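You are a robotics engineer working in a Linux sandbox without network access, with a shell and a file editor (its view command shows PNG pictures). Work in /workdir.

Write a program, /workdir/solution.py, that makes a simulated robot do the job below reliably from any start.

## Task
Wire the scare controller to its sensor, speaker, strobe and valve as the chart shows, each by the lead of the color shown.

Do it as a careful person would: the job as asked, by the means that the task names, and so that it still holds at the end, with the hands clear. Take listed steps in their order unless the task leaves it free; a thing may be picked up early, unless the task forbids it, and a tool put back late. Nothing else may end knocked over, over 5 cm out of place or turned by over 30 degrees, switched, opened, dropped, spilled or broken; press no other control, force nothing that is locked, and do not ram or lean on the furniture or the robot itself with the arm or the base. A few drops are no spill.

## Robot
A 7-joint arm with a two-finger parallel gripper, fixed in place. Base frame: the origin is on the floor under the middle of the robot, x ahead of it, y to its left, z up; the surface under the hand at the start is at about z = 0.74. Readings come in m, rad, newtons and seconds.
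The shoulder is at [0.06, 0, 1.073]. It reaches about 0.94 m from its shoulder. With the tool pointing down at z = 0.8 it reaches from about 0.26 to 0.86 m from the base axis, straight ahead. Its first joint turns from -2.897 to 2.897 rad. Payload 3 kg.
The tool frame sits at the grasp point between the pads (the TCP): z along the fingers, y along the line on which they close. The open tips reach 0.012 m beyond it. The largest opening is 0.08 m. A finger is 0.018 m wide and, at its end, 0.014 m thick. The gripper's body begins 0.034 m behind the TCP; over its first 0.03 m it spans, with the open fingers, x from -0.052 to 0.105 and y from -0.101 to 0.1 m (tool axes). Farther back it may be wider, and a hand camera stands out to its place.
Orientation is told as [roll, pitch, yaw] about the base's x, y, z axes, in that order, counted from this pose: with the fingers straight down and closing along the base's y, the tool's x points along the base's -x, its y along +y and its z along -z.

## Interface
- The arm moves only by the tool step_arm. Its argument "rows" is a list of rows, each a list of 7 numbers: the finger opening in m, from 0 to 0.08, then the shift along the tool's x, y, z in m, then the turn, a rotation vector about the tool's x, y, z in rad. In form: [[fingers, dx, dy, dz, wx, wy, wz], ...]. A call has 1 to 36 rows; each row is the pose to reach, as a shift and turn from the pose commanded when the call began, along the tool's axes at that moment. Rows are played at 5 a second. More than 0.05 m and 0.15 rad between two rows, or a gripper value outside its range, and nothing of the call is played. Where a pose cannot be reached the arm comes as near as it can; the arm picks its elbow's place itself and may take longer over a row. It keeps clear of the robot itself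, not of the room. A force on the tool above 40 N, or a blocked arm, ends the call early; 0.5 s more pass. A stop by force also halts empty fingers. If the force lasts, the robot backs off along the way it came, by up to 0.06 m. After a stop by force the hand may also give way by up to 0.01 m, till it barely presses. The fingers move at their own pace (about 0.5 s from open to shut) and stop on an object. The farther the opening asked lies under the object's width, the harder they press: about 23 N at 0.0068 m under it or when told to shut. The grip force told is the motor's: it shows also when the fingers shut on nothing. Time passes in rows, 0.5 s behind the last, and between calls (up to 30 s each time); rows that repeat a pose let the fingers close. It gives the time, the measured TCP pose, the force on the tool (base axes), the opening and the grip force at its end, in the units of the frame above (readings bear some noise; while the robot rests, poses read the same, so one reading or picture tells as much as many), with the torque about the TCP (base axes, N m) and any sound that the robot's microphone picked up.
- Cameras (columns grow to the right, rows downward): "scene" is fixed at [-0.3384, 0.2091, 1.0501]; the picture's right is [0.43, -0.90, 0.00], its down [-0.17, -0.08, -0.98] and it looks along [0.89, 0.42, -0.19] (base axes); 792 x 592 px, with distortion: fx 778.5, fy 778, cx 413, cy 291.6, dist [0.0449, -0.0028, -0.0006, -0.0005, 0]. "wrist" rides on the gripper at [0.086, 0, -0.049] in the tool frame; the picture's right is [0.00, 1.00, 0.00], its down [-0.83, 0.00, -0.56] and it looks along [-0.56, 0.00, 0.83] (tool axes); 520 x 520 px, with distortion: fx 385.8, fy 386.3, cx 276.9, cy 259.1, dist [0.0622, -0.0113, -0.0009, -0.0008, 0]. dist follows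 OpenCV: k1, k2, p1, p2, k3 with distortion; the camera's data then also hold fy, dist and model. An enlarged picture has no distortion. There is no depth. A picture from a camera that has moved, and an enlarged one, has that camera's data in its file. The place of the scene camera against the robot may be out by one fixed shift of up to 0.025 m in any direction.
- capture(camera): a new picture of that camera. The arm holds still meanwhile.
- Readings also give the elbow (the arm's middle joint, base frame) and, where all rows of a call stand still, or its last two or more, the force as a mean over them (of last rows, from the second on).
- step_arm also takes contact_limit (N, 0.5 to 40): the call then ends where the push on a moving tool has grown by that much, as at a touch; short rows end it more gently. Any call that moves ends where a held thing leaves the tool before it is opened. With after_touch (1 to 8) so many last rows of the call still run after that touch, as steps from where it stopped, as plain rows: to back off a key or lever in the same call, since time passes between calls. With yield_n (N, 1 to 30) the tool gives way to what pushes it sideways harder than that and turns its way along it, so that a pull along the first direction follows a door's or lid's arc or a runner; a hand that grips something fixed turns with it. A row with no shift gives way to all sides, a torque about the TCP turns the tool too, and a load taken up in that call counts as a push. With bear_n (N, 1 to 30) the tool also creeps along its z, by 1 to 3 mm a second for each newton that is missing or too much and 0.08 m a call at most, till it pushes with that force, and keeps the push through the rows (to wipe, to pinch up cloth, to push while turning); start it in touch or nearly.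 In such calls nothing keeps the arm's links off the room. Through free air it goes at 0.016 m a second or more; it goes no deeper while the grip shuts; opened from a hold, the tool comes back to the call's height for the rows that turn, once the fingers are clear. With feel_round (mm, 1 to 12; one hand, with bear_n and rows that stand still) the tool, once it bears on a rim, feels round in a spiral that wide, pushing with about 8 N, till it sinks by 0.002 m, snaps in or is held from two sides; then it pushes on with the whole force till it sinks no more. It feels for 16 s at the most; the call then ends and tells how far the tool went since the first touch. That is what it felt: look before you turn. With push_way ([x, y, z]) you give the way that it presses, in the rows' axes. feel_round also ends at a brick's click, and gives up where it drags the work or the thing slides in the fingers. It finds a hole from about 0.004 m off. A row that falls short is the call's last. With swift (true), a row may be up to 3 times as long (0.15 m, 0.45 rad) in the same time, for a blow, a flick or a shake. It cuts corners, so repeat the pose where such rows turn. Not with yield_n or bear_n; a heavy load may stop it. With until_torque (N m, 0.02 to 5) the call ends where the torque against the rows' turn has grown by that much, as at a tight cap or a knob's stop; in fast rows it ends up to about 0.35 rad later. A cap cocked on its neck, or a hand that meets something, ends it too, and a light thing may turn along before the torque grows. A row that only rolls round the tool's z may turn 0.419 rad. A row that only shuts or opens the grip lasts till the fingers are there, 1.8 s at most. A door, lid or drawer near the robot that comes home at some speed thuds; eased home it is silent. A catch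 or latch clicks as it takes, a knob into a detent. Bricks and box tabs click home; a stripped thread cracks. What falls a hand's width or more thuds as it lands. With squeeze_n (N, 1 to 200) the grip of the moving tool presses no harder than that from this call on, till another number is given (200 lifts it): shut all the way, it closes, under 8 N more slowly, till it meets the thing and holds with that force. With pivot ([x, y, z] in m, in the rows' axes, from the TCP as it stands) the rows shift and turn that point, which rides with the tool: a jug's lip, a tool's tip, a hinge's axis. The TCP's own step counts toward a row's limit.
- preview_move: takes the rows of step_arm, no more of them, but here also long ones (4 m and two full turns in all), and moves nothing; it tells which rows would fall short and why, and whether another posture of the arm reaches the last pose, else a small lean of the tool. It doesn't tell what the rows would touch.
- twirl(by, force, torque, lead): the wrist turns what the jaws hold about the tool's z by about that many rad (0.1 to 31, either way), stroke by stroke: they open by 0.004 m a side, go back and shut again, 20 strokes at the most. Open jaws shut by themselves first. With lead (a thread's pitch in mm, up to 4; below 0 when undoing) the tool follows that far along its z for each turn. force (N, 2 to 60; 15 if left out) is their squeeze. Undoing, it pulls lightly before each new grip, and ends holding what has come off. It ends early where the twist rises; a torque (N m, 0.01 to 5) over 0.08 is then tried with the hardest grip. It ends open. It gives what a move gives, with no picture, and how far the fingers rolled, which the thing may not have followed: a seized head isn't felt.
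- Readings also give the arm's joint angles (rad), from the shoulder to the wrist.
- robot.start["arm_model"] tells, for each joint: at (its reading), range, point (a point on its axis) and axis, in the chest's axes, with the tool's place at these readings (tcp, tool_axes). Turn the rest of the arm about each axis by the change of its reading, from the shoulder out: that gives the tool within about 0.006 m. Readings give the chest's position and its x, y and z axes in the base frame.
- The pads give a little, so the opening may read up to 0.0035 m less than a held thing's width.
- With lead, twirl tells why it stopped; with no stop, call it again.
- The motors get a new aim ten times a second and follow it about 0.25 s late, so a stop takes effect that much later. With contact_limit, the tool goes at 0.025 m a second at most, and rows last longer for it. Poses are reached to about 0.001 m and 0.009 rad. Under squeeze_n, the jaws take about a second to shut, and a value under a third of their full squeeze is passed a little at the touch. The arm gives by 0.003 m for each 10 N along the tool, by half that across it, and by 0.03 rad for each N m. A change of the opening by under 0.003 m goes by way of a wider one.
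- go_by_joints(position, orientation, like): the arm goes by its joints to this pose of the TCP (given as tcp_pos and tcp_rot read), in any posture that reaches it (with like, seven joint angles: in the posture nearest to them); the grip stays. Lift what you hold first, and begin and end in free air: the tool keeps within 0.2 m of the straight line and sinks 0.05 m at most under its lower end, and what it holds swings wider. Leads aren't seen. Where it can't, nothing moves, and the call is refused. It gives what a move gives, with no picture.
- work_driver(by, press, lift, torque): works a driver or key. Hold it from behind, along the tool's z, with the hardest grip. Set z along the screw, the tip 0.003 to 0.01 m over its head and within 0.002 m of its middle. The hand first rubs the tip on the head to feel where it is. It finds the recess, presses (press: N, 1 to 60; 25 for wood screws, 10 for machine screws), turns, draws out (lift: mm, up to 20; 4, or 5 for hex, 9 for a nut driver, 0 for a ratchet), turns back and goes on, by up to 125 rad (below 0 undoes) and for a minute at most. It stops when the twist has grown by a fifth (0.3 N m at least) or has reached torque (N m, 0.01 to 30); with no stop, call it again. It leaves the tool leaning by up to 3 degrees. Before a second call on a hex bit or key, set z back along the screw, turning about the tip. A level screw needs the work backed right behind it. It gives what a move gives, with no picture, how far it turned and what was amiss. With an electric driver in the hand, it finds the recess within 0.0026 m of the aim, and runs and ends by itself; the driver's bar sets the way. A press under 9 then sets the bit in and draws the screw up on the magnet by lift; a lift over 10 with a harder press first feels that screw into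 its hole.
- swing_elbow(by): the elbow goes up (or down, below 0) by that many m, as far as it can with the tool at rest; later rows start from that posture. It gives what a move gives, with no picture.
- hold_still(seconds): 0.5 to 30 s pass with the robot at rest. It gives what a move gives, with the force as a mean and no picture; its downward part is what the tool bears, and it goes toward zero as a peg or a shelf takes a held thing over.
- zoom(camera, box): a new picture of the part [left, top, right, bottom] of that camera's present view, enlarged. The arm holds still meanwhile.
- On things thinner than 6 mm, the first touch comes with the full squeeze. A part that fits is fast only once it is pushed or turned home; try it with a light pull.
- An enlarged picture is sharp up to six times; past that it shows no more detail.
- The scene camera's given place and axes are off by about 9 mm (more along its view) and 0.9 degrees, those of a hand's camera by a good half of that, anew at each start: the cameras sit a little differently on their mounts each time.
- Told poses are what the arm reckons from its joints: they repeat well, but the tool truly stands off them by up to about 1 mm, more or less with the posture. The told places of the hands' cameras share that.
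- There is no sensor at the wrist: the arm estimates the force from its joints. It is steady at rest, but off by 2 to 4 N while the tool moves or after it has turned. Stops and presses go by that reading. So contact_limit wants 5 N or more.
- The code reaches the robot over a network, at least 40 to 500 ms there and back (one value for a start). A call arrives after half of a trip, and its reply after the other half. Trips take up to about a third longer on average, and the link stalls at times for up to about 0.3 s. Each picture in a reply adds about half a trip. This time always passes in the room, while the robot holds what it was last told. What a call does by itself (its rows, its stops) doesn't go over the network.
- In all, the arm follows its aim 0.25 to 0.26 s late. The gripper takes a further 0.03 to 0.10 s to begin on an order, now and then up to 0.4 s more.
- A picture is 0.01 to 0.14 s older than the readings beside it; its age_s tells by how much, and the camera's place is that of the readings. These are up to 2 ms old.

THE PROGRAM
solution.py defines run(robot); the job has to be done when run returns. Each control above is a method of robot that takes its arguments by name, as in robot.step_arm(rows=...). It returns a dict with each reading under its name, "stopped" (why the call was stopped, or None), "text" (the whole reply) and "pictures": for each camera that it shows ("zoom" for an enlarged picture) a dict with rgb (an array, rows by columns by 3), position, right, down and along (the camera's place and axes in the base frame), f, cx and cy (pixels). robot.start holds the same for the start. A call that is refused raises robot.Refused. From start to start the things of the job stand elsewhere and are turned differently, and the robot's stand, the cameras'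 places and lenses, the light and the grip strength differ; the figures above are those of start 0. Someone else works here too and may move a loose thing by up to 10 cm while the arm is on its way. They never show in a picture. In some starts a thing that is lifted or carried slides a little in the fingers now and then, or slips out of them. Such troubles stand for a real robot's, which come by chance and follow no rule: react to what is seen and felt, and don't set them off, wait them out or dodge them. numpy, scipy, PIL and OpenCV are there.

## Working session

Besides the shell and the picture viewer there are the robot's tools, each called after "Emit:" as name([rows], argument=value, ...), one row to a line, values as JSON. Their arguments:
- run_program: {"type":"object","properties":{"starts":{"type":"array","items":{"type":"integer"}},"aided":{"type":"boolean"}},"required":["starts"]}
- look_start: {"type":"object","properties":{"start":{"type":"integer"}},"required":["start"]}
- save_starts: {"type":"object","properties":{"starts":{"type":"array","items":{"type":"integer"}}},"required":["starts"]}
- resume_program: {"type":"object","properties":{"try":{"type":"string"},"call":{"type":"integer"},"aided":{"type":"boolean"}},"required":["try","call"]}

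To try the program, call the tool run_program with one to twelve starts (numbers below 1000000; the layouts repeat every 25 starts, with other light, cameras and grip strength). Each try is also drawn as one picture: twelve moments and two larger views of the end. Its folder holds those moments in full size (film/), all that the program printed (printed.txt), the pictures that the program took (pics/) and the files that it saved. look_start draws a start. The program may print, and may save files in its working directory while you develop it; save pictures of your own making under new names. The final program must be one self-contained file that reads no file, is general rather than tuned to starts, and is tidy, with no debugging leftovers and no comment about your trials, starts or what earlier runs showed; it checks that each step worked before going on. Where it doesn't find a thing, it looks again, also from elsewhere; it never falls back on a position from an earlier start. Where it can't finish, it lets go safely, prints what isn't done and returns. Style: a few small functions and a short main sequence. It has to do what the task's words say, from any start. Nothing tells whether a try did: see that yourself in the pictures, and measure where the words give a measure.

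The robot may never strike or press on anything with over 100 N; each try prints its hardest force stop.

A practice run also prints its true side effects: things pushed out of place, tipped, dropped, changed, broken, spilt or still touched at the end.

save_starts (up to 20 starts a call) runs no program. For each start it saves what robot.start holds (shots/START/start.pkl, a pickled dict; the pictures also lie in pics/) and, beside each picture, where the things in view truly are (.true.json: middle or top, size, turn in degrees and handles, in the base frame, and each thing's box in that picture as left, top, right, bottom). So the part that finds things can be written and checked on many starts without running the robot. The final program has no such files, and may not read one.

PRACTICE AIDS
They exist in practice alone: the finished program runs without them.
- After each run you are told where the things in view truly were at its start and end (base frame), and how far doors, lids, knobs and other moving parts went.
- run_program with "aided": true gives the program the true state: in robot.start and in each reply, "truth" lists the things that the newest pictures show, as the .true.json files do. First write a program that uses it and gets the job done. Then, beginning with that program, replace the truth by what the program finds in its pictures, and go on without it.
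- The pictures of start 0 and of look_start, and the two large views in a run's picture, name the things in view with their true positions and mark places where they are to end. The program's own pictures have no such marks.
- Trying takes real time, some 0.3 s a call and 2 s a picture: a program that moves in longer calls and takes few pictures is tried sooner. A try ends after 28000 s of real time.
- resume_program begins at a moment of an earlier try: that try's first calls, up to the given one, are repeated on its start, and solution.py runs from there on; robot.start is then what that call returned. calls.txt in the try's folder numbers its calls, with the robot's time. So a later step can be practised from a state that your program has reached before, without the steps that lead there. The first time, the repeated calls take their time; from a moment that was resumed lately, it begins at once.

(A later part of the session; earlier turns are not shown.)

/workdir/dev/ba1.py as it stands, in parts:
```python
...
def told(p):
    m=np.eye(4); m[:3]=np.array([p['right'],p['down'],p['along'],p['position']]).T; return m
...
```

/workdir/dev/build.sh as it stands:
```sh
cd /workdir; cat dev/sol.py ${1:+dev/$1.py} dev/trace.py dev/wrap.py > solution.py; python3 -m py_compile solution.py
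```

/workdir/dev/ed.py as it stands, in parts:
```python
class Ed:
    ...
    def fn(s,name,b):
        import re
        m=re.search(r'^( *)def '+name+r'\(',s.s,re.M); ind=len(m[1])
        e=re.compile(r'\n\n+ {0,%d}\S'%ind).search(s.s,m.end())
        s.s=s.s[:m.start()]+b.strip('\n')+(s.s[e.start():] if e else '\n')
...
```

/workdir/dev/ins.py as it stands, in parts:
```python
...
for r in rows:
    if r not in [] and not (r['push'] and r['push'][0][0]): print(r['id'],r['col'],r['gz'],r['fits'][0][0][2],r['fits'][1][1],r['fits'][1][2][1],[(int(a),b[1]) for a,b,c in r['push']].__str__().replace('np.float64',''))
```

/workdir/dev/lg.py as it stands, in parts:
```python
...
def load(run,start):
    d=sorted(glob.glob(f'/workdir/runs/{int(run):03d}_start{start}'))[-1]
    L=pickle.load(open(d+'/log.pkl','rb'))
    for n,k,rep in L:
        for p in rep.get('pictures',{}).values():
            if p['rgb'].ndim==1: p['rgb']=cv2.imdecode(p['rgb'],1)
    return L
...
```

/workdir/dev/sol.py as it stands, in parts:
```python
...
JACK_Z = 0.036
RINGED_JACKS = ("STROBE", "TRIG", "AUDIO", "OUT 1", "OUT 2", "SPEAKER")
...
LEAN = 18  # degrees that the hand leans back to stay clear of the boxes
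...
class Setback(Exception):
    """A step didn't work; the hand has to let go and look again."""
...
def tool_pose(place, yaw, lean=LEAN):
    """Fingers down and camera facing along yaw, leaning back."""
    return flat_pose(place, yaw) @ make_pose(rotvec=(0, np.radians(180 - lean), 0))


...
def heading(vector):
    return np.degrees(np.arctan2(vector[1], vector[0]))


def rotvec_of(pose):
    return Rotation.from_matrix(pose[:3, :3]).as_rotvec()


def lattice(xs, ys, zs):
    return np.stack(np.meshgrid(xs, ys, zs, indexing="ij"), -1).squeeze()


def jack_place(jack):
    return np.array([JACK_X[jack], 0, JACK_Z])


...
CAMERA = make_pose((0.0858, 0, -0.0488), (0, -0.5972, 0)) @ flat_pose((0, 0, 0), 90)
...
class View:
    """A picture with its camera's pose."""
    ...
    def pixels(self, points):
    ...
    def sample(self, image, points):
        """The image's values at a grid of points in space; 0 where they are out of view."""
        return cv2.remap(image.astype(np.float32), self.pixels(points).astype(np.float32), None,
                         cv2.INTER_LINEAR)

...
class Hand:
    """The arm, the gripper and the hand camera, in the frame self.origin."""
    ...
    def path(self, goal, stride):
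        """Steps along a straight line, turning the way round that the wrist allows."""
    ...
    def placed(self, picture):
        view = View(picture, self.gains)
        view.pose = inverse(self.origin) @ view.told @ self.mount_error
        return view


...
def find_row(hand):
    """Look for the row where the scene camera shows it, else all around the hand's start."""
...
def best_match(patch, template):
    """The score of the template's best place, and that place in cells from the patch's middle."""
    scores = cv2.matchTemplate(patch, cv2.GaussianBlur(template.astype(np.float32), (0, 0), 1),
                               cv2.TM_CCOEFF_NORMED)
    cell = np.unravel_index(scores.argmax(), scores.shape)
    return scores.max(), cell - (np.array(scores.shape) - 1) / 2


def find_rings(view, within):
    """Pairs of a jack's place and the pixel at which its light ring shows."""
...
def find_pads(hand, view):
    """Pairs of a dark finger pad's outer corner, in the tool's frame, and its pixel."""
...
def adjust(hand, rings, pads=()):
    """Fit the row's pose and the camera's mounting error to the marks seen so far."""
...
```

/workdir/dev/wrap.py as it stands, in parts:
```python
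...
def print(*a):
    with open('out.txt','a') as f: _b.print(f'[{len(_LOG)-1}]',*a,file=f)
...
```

View /workdir/pics/cal19.png

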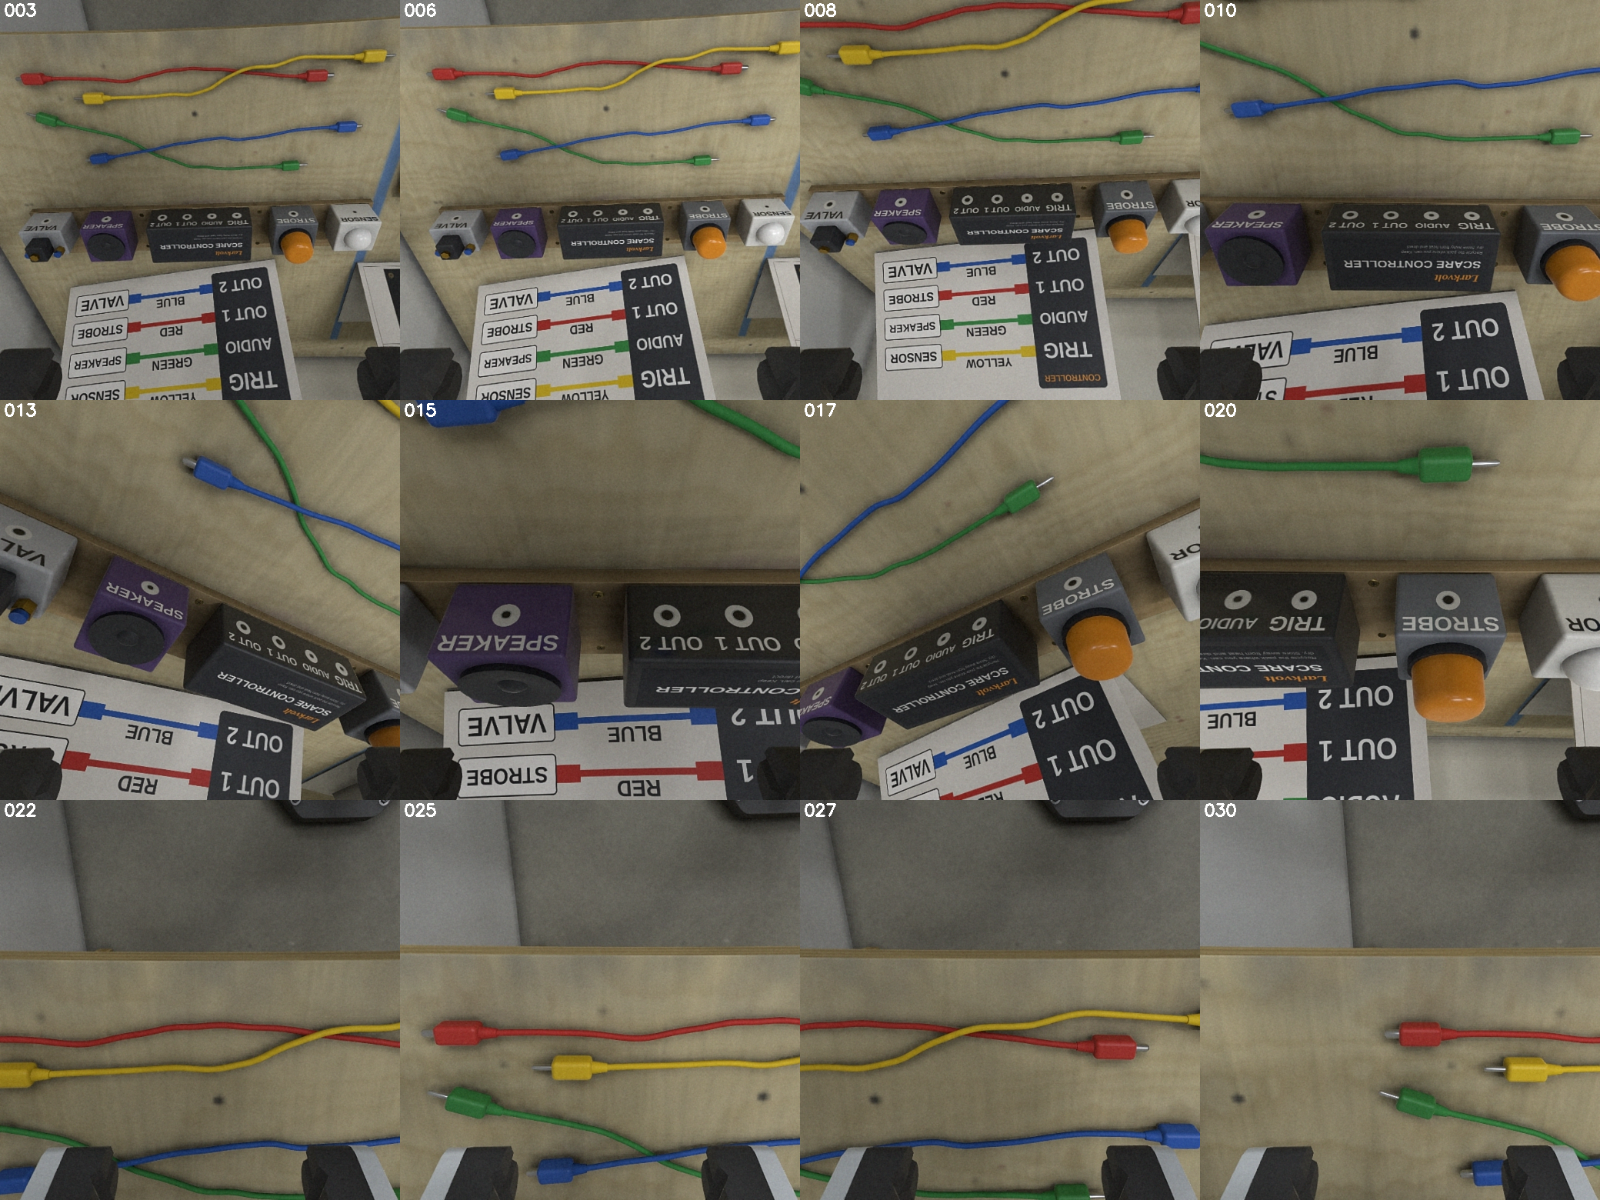

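```bash
cd /workdir && cat > /tmp/p.py <<'E'
import sys,json,cv2,glob,numpy as np
sys.path.insert(0,'/workdir/dev')
from sol import *
def scores(f):
    p=json.load(open(f[:-3]+'json')); p['rgb']=cv2.imread(f)[...,::-1]
    view=View(p); cell=.0001; span=np.arange(-80,81)*cell; view.pose=CAMERA
    o=[]
    for side in (-1,1):
        corner=np.array([0.009, side*(0.025+0.009),0.0095])
        patch=view.sample(view.rgb.max(2),corner+lattice(0,side*span,span))
        s,(y,z)=best_match(np.log(patch+.04),np.mgrid[-30:31,-30:31].max(0)>0)
        o.append((round(float(s),3),y,z))
    return o
for k in (22,25,27,30): print(k,scores(f'runs/042_start600019/pics/{k:03d}_wrist.png'))
for d in sorted(glob.glob('runs/04[12]_*')+glob.glob('runs/039_*')):
    fs=[f for f in sorted(glob.glob(d+'/pics/*_wrist.png')) if json.load(open(f[:-3]+'json'))['position'][2]<.95 and json.load(open(f[:-3]+'json'))['along'][2]<-.92]
    print(d,[scores(f) for f in fs])
E
python3 /tmp/p.py 2>&1 | sed 's/np.float64//g'; cat dev/up.py
```

```text
22 [(0.357, (28.0), (-50.0)), (0.582, (-50.0), (-47.0))]
25 [(0.544, (36.0), (20.0)), (0.562, (8.0), (-23.0))]
27 [(0.49, (21.0), (7.0)), (0.576, (49.0), (-17.0))]
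30 [(0.38, (-16.0), (50.0)), (0.732, (42.0), (-36.0))]
runs/039_start500002 [[(0.953, (-32.0), (12.0)), (0.798, (-48.0), (-36.0))], [(0.963, (-31.0), (12.0)), (0.915, (32.0), (12.0))]]
runs/039_start500003 [[(0.431, (12.0), (-40.0)), (0.598, (7.0), (-37.0))]]
runs/039_start500004 [[(0.923, (37.0), (-11.0)), (0.96, (-50.0), (-7.0))]]
runs/039_start500008 [[(0.805, (-10.0), (-50.0)), (0.933, (-33.0), (-50.0))], [(0.885, (-10.0), (-50.0)), (0.945, (-33.0), (-50.0))]]
runs/039_start500010 [[(0.698, (17.0), (50.0)), (0.536, (-50.0), (50.0))]]
runs/039_start500011 [[(0.956, (-6.0), (-43.0)), (0.978, (11.0), (-44.0))]]
runs/039_start500013 [[(0.851, (-50.0), (10.0)), (0.985, (46.0), (9.0))]]
runs/039_start500014 [[(0.938, (40.0), (44.0)), (0.912, (50.0), (-6.0))]]
runs/039_start500017 [[(0.935, (-8.0), (-21.0)), (0.982, (4.0), (-30.0))]]
runs/039_start500018 [[(0.709, (50.0), (-19.0)), (0.932, (24.0), (41.0))]]
runs/039_start500021 [[(0.862, (19.0), (-13.0)), (0.984, (19.0), (-12.0))]]
runs/039_start500022 [[(0.979, (-25.0), (19.0)), (0.987, (29.0), (28.0))]]
runs/041_start500013 [[(0.883, (-50.0), (11.0)), (0.985, (46.0), (9.0))]]
runs/041_start600000 [[(0.96, (-50.0), (-32.0)), (0.855, (50.0), (-31.0))]]
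runs/041_start600001 [[(0.86, (-18.0), (34.0)), (0.976, (26.0), (38.0))], [(0.887, (-18.0), (32.0)), (0.973, (26.0), (38.0))], [(0.96, (-17.0), (33.0)), (0.987, (27.0), (38.0))]]
runs/041_start600002 [[(0.954, (-13.0), (-10.0)), (0.745, (-15.0), (32.0))], [(0.973, (-12.0), (-10.0)), (0.949, (-46.0), (-9.0))]]
runs/041_start600003 [[(0.638, (50.0), (-10.0)), (0.949, (7.0), (-9.0))]]
runs/041_start600004 [[(0.494, (-45.0), (50.0)), (0.982, (9.0), (-2.0))]]
runs/041_start600005 [[(0.972, (-46.0), (5.0)), (0.984, (28.0), (11.0))]]
runs/041_start600006 [[(0.967, (3.0), (-42.0)), (0.977, (44.0), (-44.0))]]
runs/041_start600007 [[(0.877, (15.0), (6.0)), (0.964, (-43.0), (1.0))]]
runs/041_start600008 [[(0.959, (9.0), (6.0)), (0.842, (30.0), (26.0))], [(0.966, (9.0), (6.0)), (0.96, (-50.0), (8.0))]]
runs/041_start600009 [[(0.893, (0.0), (35.0)), (0.965, (-50.0), (36.0))]]
runs/041_start600010 [[(0.86, (30.0), (50.0)), (0.874, (50.0), (50.0))]]
runs/042_start600011 [[(0.69, (-46.0), (-36.0)), (0.586, (-41.0), (-50.0))]]
runs/042_start600012 [[(0.952, (-17.0), (-36.0)), (0.827, (50.0), (-41.0))]]
runs/042_start600013 [[(0.951, (7.0), (22.0)), (0.68, (-50.0), (25.0))]]
runs/042_start600014 [[(0.928, (-9.0), (-43.0)), (0.984, (29.0), (-42.0))]]
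runs/042_start600015 [[(0.967, (-5.0), (3.0)), (0.986, (1.0), (8.0))]]
runs/042_start600016 [[(0.965, (39.0), (2.0)), (0.986, (-26.0), (3.0))]]
runs/042_start600017 [[(0.3, (16.0), (-25.0)), (0.671, (-38.0), (15.0))]]
runs/042_start600018 [[(0.93, (33.0), (-40.0)), (0.971, (-43.0), (-42.0))]]
runs/042_start600019 [[(0.357, (28.0), (-50.0)), (0.582, (-50.0), (-47.0))], [(0.544, (36.0), (20.0)), (0.562, (8.0), (-23.0))], [(0.49, (21.0), (7.0)), (0.576, (49.0), (-17.0))], [(0.38, (-16.0), (50.0)), (0.732, (42.0), (-36.0))]]
runs/042_start600020 [[(0.8, (15.0), (-8.0)), (0.985, (-17.0), (-2.0))], [(0.961, (16.0), (-6.0)), (0.967, (-17.0), (-2.0))]]
runs/042_start600021 [[(0.679, (50.0), (-50.0)), (0.784, (-42.0), (-50.0))]]
runs/042_start600022 [[(0.973, (-22.0), (35.0)), (0.975, (11.0), (33.0))]]


def wire(hand, leads):
    print('LEADS', [l.color for l in leads]); s = survey(hand, leads); print('FOUND', len(s.loose)); raise _Abort()
```

```bash
cd /workdir && cat > dev/rc.py <<'E'
import sys,json,cv2,glob,numpy as np
sys.path.insert(0,'/workdir/dev')
import sol
from sol import *
def pic(f):
    p=json.load(open(f[:-3]+'json')); p['rgb']=cv2.imread(f)[...,::-1]; return p
class R: pass
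class H(Hand):
    def __init__(s,d):
        r=R(); r.start={'pictures':{'scene':pic(d+'/pics/000_scene.png'),'wrist':pic(d+'/pics/000_wrist.png')},'grip_width':.05,'tcp_pos':[.3,.45,1.08],'tcp_rot':[0,0,0]}
        Hand.__init__(s,r); s.fs=sorted(glob.glob(d+'/pics/*_wrist.png'))[1:]
    def aim(s,*a,**k): pass
    def go(s,*a,**k): pass
    def look(s): return s.placed(pic(s.fs.pop(0)))
def rings_of(d):
    hand=H(d); hand.origin=find_row(hand); rings=[]
    for _ in range(6):
        view=hand.look(); rings+=[(view,*m) for m in find_rings(view,.01 if rings else .019)]; res=adjust(hand,rings)
    return hand,rings,res
def pad_scores(hand,view,n=80):
    cell=.0001; span=np.arange(-n,n+1)*cell; view.pose=CAMERA@hand.mount_error; o=[];P=[]
    for side in (-1,1):
        corner=np.array([0.009, side*(0.025+0.009),0.0095])
        patch=view.sample(view.rgb.max(2),corner+lattice(0,side*span,span))
        s,(y,z)=best_match(np.log(patch+.04),np.mgrid[-30:31,-30:31].max(0)>0)
        o.append((round(float(s),2),int(y),int(z))); P.append(view.sample(view.rgb,corner+lattice(0,side*span,span)))
    return o,P
if __name__=='__main__':
  for d in sorted(sum((glob.glob(a) for a in sys.argv[1:]),[])):
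    hand,rings,res=rings_of(d)
    me=hand.mount_error
    print(d[5:],len(rings),'med %.2f'%np.median(abs(res)),(me[:3,3]*1000).round(1),np.degrees(rotvec_of(me)).round(2),end=' ')
    while hand.fs:
        v=hand.look()
        if v.told[2,3]>.95: break
        print(pad_scores(hand,v)[0],end=' ')
    print()
E
python3 dev/rc.py 'runs/039_*' 'runs/04[12]_*'
```

```text
039_start500002 29 med 0.17 [-3.  -0.5 -0.5] [-0.35 -0.27  0.44] [(0.95, 8, 11), (0.78, -5, 5)] [(0.96, 8, 11), (0.91, -5, 7)] 
039_start500003 28 med 0.12 [-6.5 -1.5  3.4] [-0.33 -0.54  0.36] [(0.97, 1, -12), (0.96, -2, -12)] 
039_start500004 27 med 0.13 [ 4.8 -1.4 -1.8] [0.02 0.05 0.05] [(0.93, -1, 0), (0.99, 4, 3)] 
039_start500008 28 med 0.08 [ 1.3 -5.2 -1.7] [0.14 0.26 0.39] [(0.85, -2, 1), (0.94, 3, -1)] [(0.95, -1, 1), (0.94, 2, 1)] 
039_start500010 29 med 0.12 [  4.    2.2 -15.4] [-0.48 -0.09  0.11] [(0.94, 9, -23), (0.98, -2, -25)] 
039_start500011 28 med 0.11 [ 0.3 -2.   4.5] [ 0.23 -0.33 -0.01] [(0.96, -6, 4), (0.98, 6, 4)] 
039_start500013 29 med 0.09 [-4.8 -0.7 -2.2] [-0.53 -0.18 -0.03] [(0.92, 1, -2), (0.99, 1, -2)] 
039_start500014 27 med 0.06 [-0.3  3.6 12.1] [-0.05  0.08 -0.2 ] [(0.91, -8, 44), (0.96, 3, 0)] 
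039_start500017 28 med 0.09 [ 0.4 -2.8  1.9] [-0.12 -0.39 -0.91] [(0.94, -8, 11), (0.98, 14, 15)] 
039_start500018 29 med 0.06 [-4.9  0.  -9.9] [-0.12  0.05 -0.11] [(0.95, 0, 1), (0.93, 2, 2)] 
039_start500021 27 med 0.08 [-0.3  0.7  6.1] [-0.15  0.23 -0.07] [(0.86, -2, 0), (0.99, 1, 1)] 
039_start500022 29 med 0.17 [-0.9  0.3 -1.1] [-0.56 -0.01  0.24] [(0.98, -15, 1), (0.99, 17, 7)] 
041_start500013 29 med 0.11 [-4.9 -0.9 -2.2] [-0.51 -0.16 -0.01] [(0.94, 3, 1), (0.98, 1, 1)] 
041_start600000 27 med 0.20 [-2.9 -1.5  4.9] [-0.1  -0.39 -0.26] [(0.98, -25, 2), (0.98, 18, 8)] 
041_start600001 28 med 0.09 [-1.9  1.4 -1.4] [-0.41  0.19  0.33] [(0.86, -3, 4), (0.98, 5, 3)] [(0.89, -3, 3), (0.97, 5, 3)] [(0.96, -3, 3), (0.99, 5, 3)] 
041_start600002 28 med 0.19 [ 2.3 -4.5 -7. ] [ 0.02  0.06 -0.08] [(0.95, -4, 15), (0.72, 8, 9)] [(0.97, -4, 15), (0.94, 8, 16)] 
041_start600003 27 med 0.10 [ 2.8  2.7 10.1] [-0.1   0.22 -0.01] [(0.96, 1, -2), (0.95, 2, -2)] 
041_start600004 29 med 0.09 [-5.3 -2.8 -9.3] [ 0.1   0.18 -0.16] [(0.91, 2, -6), (0.98, -4, -3)] 
041_start600005 29 med 0.07 [-3.9 -1.1 -3.3] [-0.22  0.31  0.41] [(0.97, 0, 2), (0.98, 3, 2)] 
041_start600006 27 med 0.08 [-2.  -0.2  8.8] [ 0.01  0.1  -0.1 ] [(0.97, -1, -2), (0.98, 2, -3)] 
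041_start600007 28 med 0.10 [ 3.  -1.5 -4.2] [-0.31 -0.2  -0.17] [(0.88, 3, -2), (0.96, -2, -4)] 
041_start600008 28 med 0.10 [ 1.8 -3.2 -6.5] [-0.32  0.81 -0.07] [(0.96, 3, 12), (0.76, 3, 12)] [(0.97, 3, 12), (0.98, 4, 12)] 
041_start600009 28 med 0.10 [  0.9  -1.8 -10.5] [-0.01  0.74  0.02] [(0.91, 11, 19), (0.98, -2, 17)] 
041_start600010 28 med 0.07 [-0.8  9.1  5. ] [ 0.1  -0.19  0.12] [(0.96, -8, -36), (0.99, -12, -38)] 
042_start600011 26 med 0.12 [-2.1 -1.  12. ] [ 0.82 -0.44 -0.08] [(0.93, 3, -7), (0.98, -5, -7)] 
042_start600012 28 med 0.10 [-4.  -0.8  8.5] [-0.33  0.03 -0.32] [(0.95, 1, 0), (0.98, 2, 0)] 
042_start600013 29 med 0.09 [  4.2  -1.4 -10.8] [-0.01 -0.14  0.18] [(0.96, 2, 0), (0.98, -1, 0)] 
042_start600014 28 med 0.12 [-2.4 -1.1  5.7] [-0.17 -0.16  0.01] [(0.93, 7, -9), (0.98, -9, -8)] 
042_start600015 28 med 0.10 [-0.7 -0.9 -0.8] [-0.21  0.74  0.11] [(0.97, -6, 8), (0.99, 10, 9)] 
042_start600016 27 med 0.10 [3.9 1.7 0.7] [ 0.57 -0.12  0.1 ] [(0.96, -3, -3), (0.99, 6, -3)] 
042_start600017 28 med 0.10 [-2.9 -7.2  2.3] [ 0.35 -0.11  0.41] [(0.96, -1, -5), (0.98, 3, -4)] 
042_start600018 27 med 0.09 [ 3.6 -3.2  2.1] [-0.03  0.07 -0.12] [(0.93, 2, 4), (0.97, 0, 3)] 
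042_start600019 15 med 0.11 [-2.8 -1.3 13.8] [-0.48  0.14 -0.04] [(0.65, 32, -50), (0.83, -36, -50)] [(0.68, 33, -50), (0.83, -36, -50)] [(0.83, 33, -50), (0.67, 12, 1)] [(0.71, 34, -50), (0.8, -2, -22)] 
042_start600020 28 med 0.13 [ 1.5 -2.   0.4] [-0.29  0.2   0.35] [(0.8, 5, 14), (0.98, 3, 14)] [(0.96, 6, 16), (0.97, 2, 15)] 
042_start600021 27 med 0.12 [ 5.5 -3.1  8.2] [-0.55 -0.45 -0.08] [(0.97, 6, 3), (0.94, -2, 2)] 
042_start600022 29 med 0.07 [-2.7  1.3 -4.1] [-0.32  0.26 -0.25] [(0.97, 2, -4), (0.97, -4, -4)] 
```

```bash
cd /workdir && cat > /tmp/q.py <<'E'
import sys; sys.path.insert(0,'/workdir/dev')
from rc import *
d='runs/042_start600019'
def rs(view,within):
    cell=.0002; radius=np.hypot(*np.mgrid[-47:48,-47:48])*cell
    span=np.arange(-47-round(within/cell),48+round(within/cell))*cell; o=[]
    for place in map(jack_place,RINGED_JACKS):
        patch=view.sample(view.rgb.mean(2),place+lattice(span,0,span))
        s,(x,z)=best_match(patch,(radius>.003)&(radius<.0075)); o.append('%.2f(%.1f,%.1f)%s'%(s,x*.2,z*.2,'' if patch.all() else 'X'))
    return ' '.join(o)
for w in (.01,.019):
    hand=H(d); hand.origin=find_row(hand); rings=[]
    print('origin',hand.origin[:3,3].round(4),heading(hand.origin[:3,0]))
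    for _ in range(6):
        view=hand.look(); print(rs(view,w if rings else .019)); print('    wide',rs(view,.03)); rings+=[(view,*m) for m in find_rings(view,w if rings else .019)]; res=adjust(hand,rings)
        me=hand.mount_error; print('  ->',len(rings),hand.origin[:3,3].round(4),(me[:3,3]*1000).round(1),np.degrees(rotvec_of(me)).round(2),abs(res).max().round(2))
    while hand.fs: print(pad_scores(hand,hand.look())[0])
E
python3 /tmp/q.py
```

```text
origin [0.3129 0.6964 0.74  ] -2.7278946303862392
0.65(-10.4,-9.6) 0.89(-1.6,-5.8) 0.91(1.6,-4.2) 0.87(4.2,-2.4) 0.87(6.2,-0.8) 0.94(8.6,2.8)
    wide 0.65(-10.4,-9.6) 0.89(-1.6,-5.8) 0.91(1.6,-4.2) 0.87(4.2,-2.4) 0.87(6.2,-0.8) 0.94(8.6,2.8)
  -> 5 [0.315  0.6741 0.7455] [ 0.  -4.2  3.3] [ 0.37 -0.07 -0.09] 0.33
0.28(-5.4,-5.2) 0.29(-1.2,-10.0) 0.20(-10.0,-10.0) 0.25(6.2,-10.0) 0.21(-8.8,8.2) 0.29(7.0,-9.8)
    wide 0.87(6.2,15.2)X 0.94(2.6,15.4) 0.94(1.2,15.4) 0.95(-0.4,15.2) 0.95(-1.8,15.2) 0.94(-5.0,15.4)X
  -> 5 [0.315  0.6741 0.7455] [ 0.  -4.2  3.3] [ 0.37 -0.07 -0.09] 0.33
0.03(9.6,-8.2)X 0.45(-9.6,-8.4) 0.18(-3.0,10.0) 0.32(10.0,10.0) 0.60(10.0,10.0) 0.50(6.8,10.0)
    wide 0.41(29.0,5.2)X 0.93(16.2,11.2) 0.93(14.2,11.4) 0.95(12.4,11.6) 0.96(10.6,11.8) 0.94(6.8,12.4)
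  -> 5 [0.315  0.6741 0.7455] [ 0.  -4.2  3.3] [ 0.37 -0.07 -0.09] 0.33
0.00(-10.0,-10.0)X 0.00(-10.0,-10.0)X 0.15(10.0,-3.4)X 0.96(1.4,4.0) 0.96(0.6,4.0) 0.96(-1.0,4.2)
    wide 0.00(-30.0,-30.0)X 0.00(-30.0,-30.0)X 0.32(14.4,-0.6)X 0.96(1.4,4.0)X 0.96(0.6,4.0) 0.96(-1.0,4.2)
  -> 8 [0.3138 0.6787 0.7478] [ 1.1 -5.4  5. ] [-0.47 -0.02 -0.01] 0.47
0.87(-4.6,6.6) 0.95(-6.6,6.6) 0.94(-7.2,6.4) 0.95(-7.8,6.4) 0.94(-8.4,6.4) 0.93(-9.6,6.4)X
    wide 0.87(-4.6,6.6) 0.95(-6.6,6.6) 0.94(-7.2,6.4) 0.95(-7.8,6.4) 0.94(-8.4,6.4) 0.93(-9.6,6.4)X
  -> 13 [0.3165 0.6879 0.7461] [-2.2 -1.5 13.3] [-0.52  0.13  0.09] 0.8
0.86(0.0,-0.6) 0.97(0.2,-0.6) 0.97(0.4,-0.6)X 1.00(-7.8,9.8)X 0.00(-10.0,-10.0)X 0.00(-10.0,-10.0)X
    wide 0.86(0.0,-0.6) 0.97(0.2,-0.6) 1.00(25.0,26.2)X 1.00(-6.2,6.6)X 0.00(-30.0,-30.0)X 0.00(-30.0,-30.0)X
  -> 15 [0.3171 0.688  0.7458] [-2.8 -1.3 13.8] [-0.48  0.14 -0.04] 0.83
[(0.65, 32, -50), (0.83, -36, -50)]
[(0.68, 33, -50), (0.83, -36, -50)]
[(0.83, 33, -50), (0.67, 12, 1)]
[(0.71, 34, -50), (0.8, -2, -22)]
origin [0.3129 0.6964 0.74  ] -2.7278946303862392
0.65(-10.4,-9.6) 0.89(-1.6,-5.8) 0.91(1.6,-4.2) 0.87(4.2,-2.4) 0.87(6.2,-0.8) 0.94(8.6,2.8)
    wide 0.65(-10.4,-9.6) 0.89(-1.6,-5.8) 0.91(1.6,-4.2) 0.87(4.2,-2.4) 0.87(6.2,-0.8) 0.94(8.6,2.8)
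  -> 5 [0.315  0.6741 0.7455] [ 0.  -4.2  3.3] [ 0.37 -0.07 -0.09] 0.33
0.87(6.2,15.2)X 0.94(2.6,15.4) 0.94(1.2,15.4) 0.95(-0.4,15.2) 0.95(-1.8,15.2) 0.94(-5.0,15.4)
    wide 0.87(6.2,15.2)X 0.94(2.6,15.4) 0.94(1.2,15.4) 0.95(-0.4,15.2) 0.95(-1.8,15.2) 0.94(-5.0,15.4)X
  -> 10 [0.3115 0.6909 0.7394] [ 2.1 -4.7 19.3] [-0.46  0.24 -0.06] 1.16
0.41(4.8,-7.0)X 0.93(-2.8,-1.6) 0.94(-2.4,-1.6) 0.92(-1.8,-1.6) 0.94(-1.4,-1.6) 0.95(-0.6,-1.8)
    wide 0.45(22.0,15.6)X 0.93(-2.8,-1.6) 0.94(-2.4,-1.6) 0.92(-1.8,-1.6) 0.94(-1.4,-1.6) 0.95(-0.6,-1.8)
  -> 15 [0.3138 0.6894 0.7379] [ 0.2 -6.7 19.8] [-0.46  0.18 -0.09] 1.19
0.00(-19.0,-19.0)X 0.00(-19.0,-19.0)X 0.32(12.4,-4.8)X 0.95(0.2,0.0)X 0.96(0.2,0.0) 0.96(0.2,0.2)
    wide 0.00(-30.0,-30.0)X 0.00(-30.0,-30.0)X 0.32(12.4,-4.8)X 0.95(0.2,0.0)X 0.96(0.2,0.0) 0.96(0.2,0.2)
  -> 17 [0.3136 0.6894 0.7381] [ 0.8 -6.9 19.6] [-0.5   0.12  0.  ] 1.18
0.85(0.0,-0.6) 0.95(0.2,-0.4) 0.95(0.4,-0.4) 0.94(0.6,-0.4) 0.93(0.6,-0.4) 0.93(0.8,-0.2)X
    wide 0.85(0.0,-0.6) 0.95(0.2,-0.4) 0.95(0.4,-0.4) 0.94(0.6,-0.4) 0.93(0.6,-0.4) 1.00(23.4,29.6)X
  -> 22 [0.3134 0.6892 0.738 ] [ 1.  -6.9 19.7] [-0.48  0.13 -0.02] 1.18
0.87(0.2,-0.2) 0.97(0.0,-0.2) 0.97(0.0,-0.2)X 1.00(0.2,-1.8)X 0.00(-19.0,-19.0)X 0.00(-19.0,-19.0)X
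    wide 0.87(0.2,-0.2) 0.97(0.0,-0.2) 1.00(24.8,27.2)X 1.00(-13.8,22.8)X 0.00(-30.0,-30.0)X 0.00(-30.0,-30.0)X
  -> 24 [0.3135 0.6892 0.7379] [ 0.9 -6.8 19.7] [-0.46  0.12 -0.05] 1.18
[(0.83, 3, 20), (0.91, 7, 23)]
[(0.98, 3, 21), (0.85, 7, 23)]
[(0.89, 3, 27), (0.96, 7, 23)]
[(0.96, 3, 21), (0.92, 7, 23)]
```

```bash
cd /workdir/dev && cat ed.py trace.py wrap.py | head -120; python3 - <<'E'
from ed import *
e=Ed()
e.r('''    """Pairs of a jack's place and the pixel at which its light ring shows."""''','''    """Marks for the jacks whose light ring shows."""''')
e.r('''            yield place, view.pixels(place + (x * cell, 0, z * cell))''','''            yield Mark(view, place, view.pixels(place + (x * cell, 0, z * cell)))''')
e.r('''    """Pairs of a dark finger pad's outer corner, in the tool's frame, and its pixel."""''','''    """Marks for the outer corners of the dark finger pads, with places in the tool's frame."""''')
e.r('''            yield corner, view.pixels(corner + (0, side * y * cell, z * cell))''','''            yield Mark(view, corner, view.pixels(corner + (0, side * y * cell, z * cell)))''')
e.r('''Lead = namedtuple("Lead", "color jacks pin")''','''Mark = namedtuple("Mark", "view place pixel")
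Lead = namedtuple("Lead", "color jacks pin")''')
e.fn('calibrate','''def see_rings(hand):
    """Look at the jacks from several sides, improving the fit after every look."""
    hand.opening, rings = 0.08, []
    for x, distance, yaw, lean in ((0, 0.42, 90, LEAN), (0, 0.4, 90, 8), (0, 0.3, 90, -5),
                                   (0.1, 0.26, 120, 5), (0.09, 0.17, 90, LEAN),
                                   (-0.1, 0.26, 60, 5), (-0.13, 0.2, 90, LEAN)):
        hand.aim((x, 0, JACK_Z), distance, yaw, lean)
        rings += find_rings(hand.look(), 0.045 * distance)
        adjust(hand, rings)
    return rings


def see_pads(hand, shift):
    """Look at the fingers over several places; the brightest of all has no leads behind them."""
    hand.opening, brightest = 0.05, 0
    for x, y in ((-0.1, -0.2), (0, -0.22), (0.1, -0.24)):
        hand.go(tool_pose((x, y + shift, 0.12), 90, -15))
        view = hand.look()
        view.rgb = brightest = np.maximum(brightest, view.rgb)
    return list(find_pads(hand, view))


def calibrate(hand):
    """Find the row exactly, and with it the camera's mounting error."""
    for shift in (0, 0.01, 0.03):
        rings, pads = see_rings(hand), see_pads(hand, shift)
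        if len(rings) >= 20 and len(pads) == 2 and abs(adjust(hand, rings, pads)).max() < 4:
            return
    raise Setback("the hand camera can't be calibrated on the jacks and the fingers")


def balance_white(hand):
    """Take the camera's color cast from the sensor's white front."""
    hand.opening = 0.08
    hand.aim((-0.15, 0, JACK_Z), 0.22, lean=LEAN)
    view = hand.look()
    white = view.sample(view.rgb, jack_place("SENSOR") + lattice(
        np.linspace(0.011, 0.02, 10), 0, np.linspace(-0.012, 0, 10))).mean((0, 1))
    hand.gains = white.mean() / white
''')
e.r('''        calibrate(hand)
''','''        calibrate(hand)
        balance_white(hand)
''')
e.r('''    """The leads, by the order of the colored bars on the chart behind the boxes."""
    hand.opening = 0.08
''','''    """The leads, by the order of the colored bars on the chart behind the boxes."""
''')
e.w()
E
diff sol_v10.py sol.py | head -150
```

```text
class Ed:
    def __init__(s,f='/workdir/dev/sol.py'): s.f=f; s.s=open(f).read()
    def r(s,a,b):
        assert s.s.count(a)==1,(s.s.count(a),a); s.s=s.s.replace(a,b)
    def fn(s,name,b):
        import re
        m=re.search(r'^( *)def '+name+r'\(',s.s,re.M); ind=len(m[1])
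        e=re.compile(r'\n\n+ {0,%d}\S'%ind).search(s.s,m.end())
        s.s=s.s[:m.start()]+b.strip('\n')+(s.s[e.start():] if e else '\n')
    def w(s): open(s.f,'w').write(s.s)


_play=Hand.play
def _p(self,steps,**o):
    r=_play(self,steps,**o); q=self.reading
    print('   mv',np.round(self.pose[:3,3]*1000,1),'yaw %.0f'%heading(-self.pose[:3,0]),(q['stopped'] or '')[11:60],'F',q['force'],'w',q['grip_width'],q.get('heard',''),'SHORT '+q['text'].split('as the arm can')[1].split('\n')[0]+str(q['joint angles']) if 'out of reach' in q['text'] else '')
    return r
Hand.play=_p
_fit=fit_plug
def fit_plug(view,plug,*a):
    r=_fit(view,plug,*a); d=inverse(plug.pose)@r.pose
    print('  fit',plug.lead.color,np.round(r.pose[:3,3]*1000,1),'hd %.0f'%heading(r.pose[:3,0]),'d',np.round(d[:3,3]*1000,1),np.round(np.degrees(rotvec_of(d)),1))
    return r
_cg=choose_step
def choose_step(hand,scene,leads,failures):
    st=_cg(hand,scene,leads,failures); g=st.grasp
    print('CHOOSE',g.plug.lead.color,g.hold.name,np.round(g.pose[:3,3]*1000),'yaw %.0f'%heading(-g.pose[:3,0]),'cost %.2f'%g.cost, jack_for(scene,g.plug) if st.aim=='in' else st.aim,[int(pieces(scene,l)) for l in leads])
    return st
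_rs=read_scene
def read_scene(views,leads):
    s=_rs(views,leads)
    print('SCENE t=%.0f'%[r for n,k,r in _LOG if 't' in r][-1]['t'],' '.join('%s(%.0f,%.0f,%.0f)'%(p.lead.color[0],p.pose[0,3]*1000,p.pose[1,3]*1000,heading(p.pose[:3,0])) for p in s.loose),{k:0 for k in sorted(s.plugged)})
    return s
_cal=calibrate
def calibrate(hand):
    _cal(hand); print('CAL',np.round(hand.origin[:3,3],4),round(heading(hand.origin[:3,0]),2),np.round(hand.gains,2))
    _pk.dump((hand.origin,hand.mount_error,hand.gains),open('cal.pkl','wb'))
class _Abort(BaseException): pass
_sv=survey; _lgo=let_go; _N=[0]
def let_go(hand):
    _N[0]+=1; _lgo(hand)
def survey(hand,leads):
    s=_sv(hand,leads)
    if len(s.plugged)<8 and (_N[0]>=8 or hand.reading['t']>1200) or hand.reading['t']>1400: print('ABORT'); raise _Abort()
    return s
_ph=push_home
def push_home(hand,home):
    r=_ph(hand,home); print('PUSH',r,np.round((hand.pose-home)[:3,3]*1000,1)); return r
_pa=press_again
def press_again(hand,*a):
    print('PRESS',*a); return _pa(hand,*a)
_mg=measure_gaps
def measure_gaps(hand,leads):
    g=_mg(hand,leads); print('GAPS',{k:round(float(v)*1000,1) for k,v in g.items()}); return g


import builtins as _b, pickle as _pk, zlib as _z, traceback as _tb
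def print(*a):
    with open('out.txt','a') as f: _b.print(f'[{len(_LOG)-1}]',*a,file=f)
_LOG=[]
class _Rec:
    def __init__(s,r):
        s._r=r; s.start=r.start; s.Refused=r.Refused; _LOG.append(('start',{},r.start))
    def __getattr__(s,n):
        def f(**k):
            try: rep=getattr(s._r,n)(**k)
            except s.Refused as x: print('REFUSED',n,k if n!='step_arm' else '',x); raise
            _LOG.append((n,k,rep))
            if n in ('swing_elbow','go_by_joints'): print('  ',n,rep['joint angles'],rep['elbow'],rep['stopped'],rep['t'])
            return rep
        return f
_run=run
def run(robot):
    try: _run(_Rec(robot))
    except _Abort: pass
    except Exception:
        print(_tb.format_exc()); raise
    finally:
        for n,k,rep in _LOG:
            for p in rep.get('pictures',{}).values():
                if p['rgb'].ndim==3: p['rgb']=cv2.imencode('.png',p['rgb'])[1].ravel()
        _pk.dump(_LOG,open('log.pkl','wb'))
56a57
> Mark = namedtuple("Mark", "view place pixel")
359c360
<     """Pairs of a jack's place and the pixel at which its light ring shows."""
---
>     """Marks for the jacks whose light ring shows."""
367c368
<             yield place, view.pixels(place + (x * cell, 0, z * cell))
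---
>             yield Mark(view, place, view.pixels(place + (x * cell, 0, z * cell)))
371c372
<     """Pairs of a dark finger pad's outer corner, in the tool's frame, and its pixel."""
---
>     """Marks for the outer corners of the dark finger pads, with places in the tool's frame."""
380c381
<             yield corner, view.pixels(corner + (0, side * y * cell, z * cell))
---
>             yield Mark(view, corner, view.pixels(corner + (0, side * y * cell, z * cell)))
402,407c403,408
< def calibrate(hand):
<     """Find the row exactly, with the camera's mounting error and its white balance."""
<     rings = []
<     for x, distance, yaw, lean in ((0, 0.42, 90, LEAN), (0, 0.3, 90, -5), (0.1, 0.26, 120, 5),
<                                    (0.09, 0.17, 90, LEAN), (-0.1, 0.26, 60, 5),
<                                    (-0.13, 0.2, 90, LEAN)):
---
> def see_rings(hand):
>     """Look at the jacks from several sides, improving the fit after every look."""
>     hand.opening, rings = 0.08, []
>     for x, distance, yaw, lean in ((0, 0.42, 90, LEAN), (0, 0.4, 90, 8), (0, 0.3, 90, -5),
>                                    (0.1, 0.26, 120, 5), (0.09, 0.17, 90, LEAN),
>                                    (-0.1, 0.26, 60, 5), (-0.13, 0.2, 90, LEAN)):
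409,410c410
<         view = hand.look()
<         rings += [(view, *mark) for mark in find_rings(view, 0.01 if rings else 0.019)]
---
>         rings += find_rings(hand.look(), 0.045 * distance)
411a412,438
>     return rings
> 
> 
> def see_pads(hand, shift):
>     """Look at the fingers over several places; the brightest of all has no leads behind them."""
>     hand.opening, brightest = 0.05, 0
>     for x, y in ((-0.1, -0.2), (0, -0.22), (0.1, -0.24)):
>         hand.go(tool_pose((x, y + shift, 0.12), 90, -15))
>         view = hand.look()
>         view.rgb = brightest = np.maximum(brightest, view.rgb)
>     return list(find_pads(hand, view))
> 
> 
> def calibrate(hand):
>     """Find the row exactly, and with it the camera's mounting error."""
>     for shift in (0, 0.01, 0.03):
>         rings, pads = see_rings(hand), see_pads(hand, shift)
>         if len(rings) >= 20 and len(pads) == 2 and abs(adjust(hand, rings, pads)).max() < 4:
>             return
>     raise Setback("the hand camera can't be calibrated on the jacks and the fingers")
> 
> 
> def balance_white(hand):
>     """Take the camera's color cast from the sensor's white front."""
>     hand.opening = 0.08
>     hand.aim((-0.15, 0, JACK_Z), 0.22, lean=LEAN)
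>     view = hand.look()
414,415d440
<     if len(rings) < 12 or not white.all():
<         raise Setback("the jacks aren't in sight")
417,424d441
<     hand.opening = 0.05
<     for x in (0, 0.1, -0.1, 0.2):
<         hand.go(tool_pose((x, -0.22, 0.12), 90, -15))
<         view = hand.look()
<         pads = [(view, *mark) for mark in find_pads(hand, view)]
<         if len(pads) == 2 and np.median(abs(adjust(hand, rings, pads))) < 1:
<             return
<     raise Setback("the hand camera can't be calibrated")
429d445
<     hand.opening = 0.08
991a1008
>         balance_white(hand)
```

```bash
cd /workdir && ls shots | wc -l && python3 - <<'E'
# how far the finger pads sit from their nominal place in each saved start picture
import sys,glob,pickle,numpy as np,cv2
sys.path.insert(0,'dev')
o=[]
for d in glob.glob('shots/*'):
    try: s=pickle.load(open(d+'/start.pkl','rb'))
    except Exception as e: continue
    p=s['pictures']['wrist']; g=cv2.GaussianBlur(p['rgb'].max(2),(0,0),2)
    o.append((d[6:],p['f'],p['cx'],p['cy']))
a=np.array([x[1:] for x in o]); print(len(o),a.min(0),a.max(0))
E
```

```text
180
180 [385.8 276.9 259.1] [385.8 276.9 259.1]
```

```bash
cd /workdir/dev && python3 - <<'E'
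from ed import *
e=Ed()
e.r('''    hand.gains = white.mean() / white
''','''    if not white.all():
        raise Setback("the sensor isn't in sight")
    hand.gains = white.mean() / white
''')
e.w()
e=Ed('/workdir/dev/trace.py')
e.r('''_cal=calibrate
def calibrate(hand):''','''_adj=adjust
def adjust(hand,rings,pads=()):
    r=_adj(hand,rings,pads)
    if pads: print('ADJ',len(rings),'max %.2f'%abs(r).max(),'rings %.2f'%abs(r[7:-4]).max(),'pads',r[-4:].round(2),(hand.mount_error[:3,3]*1000).round(1))
    return r
_cal=balance_white
def balance_white(hand):''')
e.w()
E
cd .. && sh dev/build.sh up
```

```text
(no output)
```

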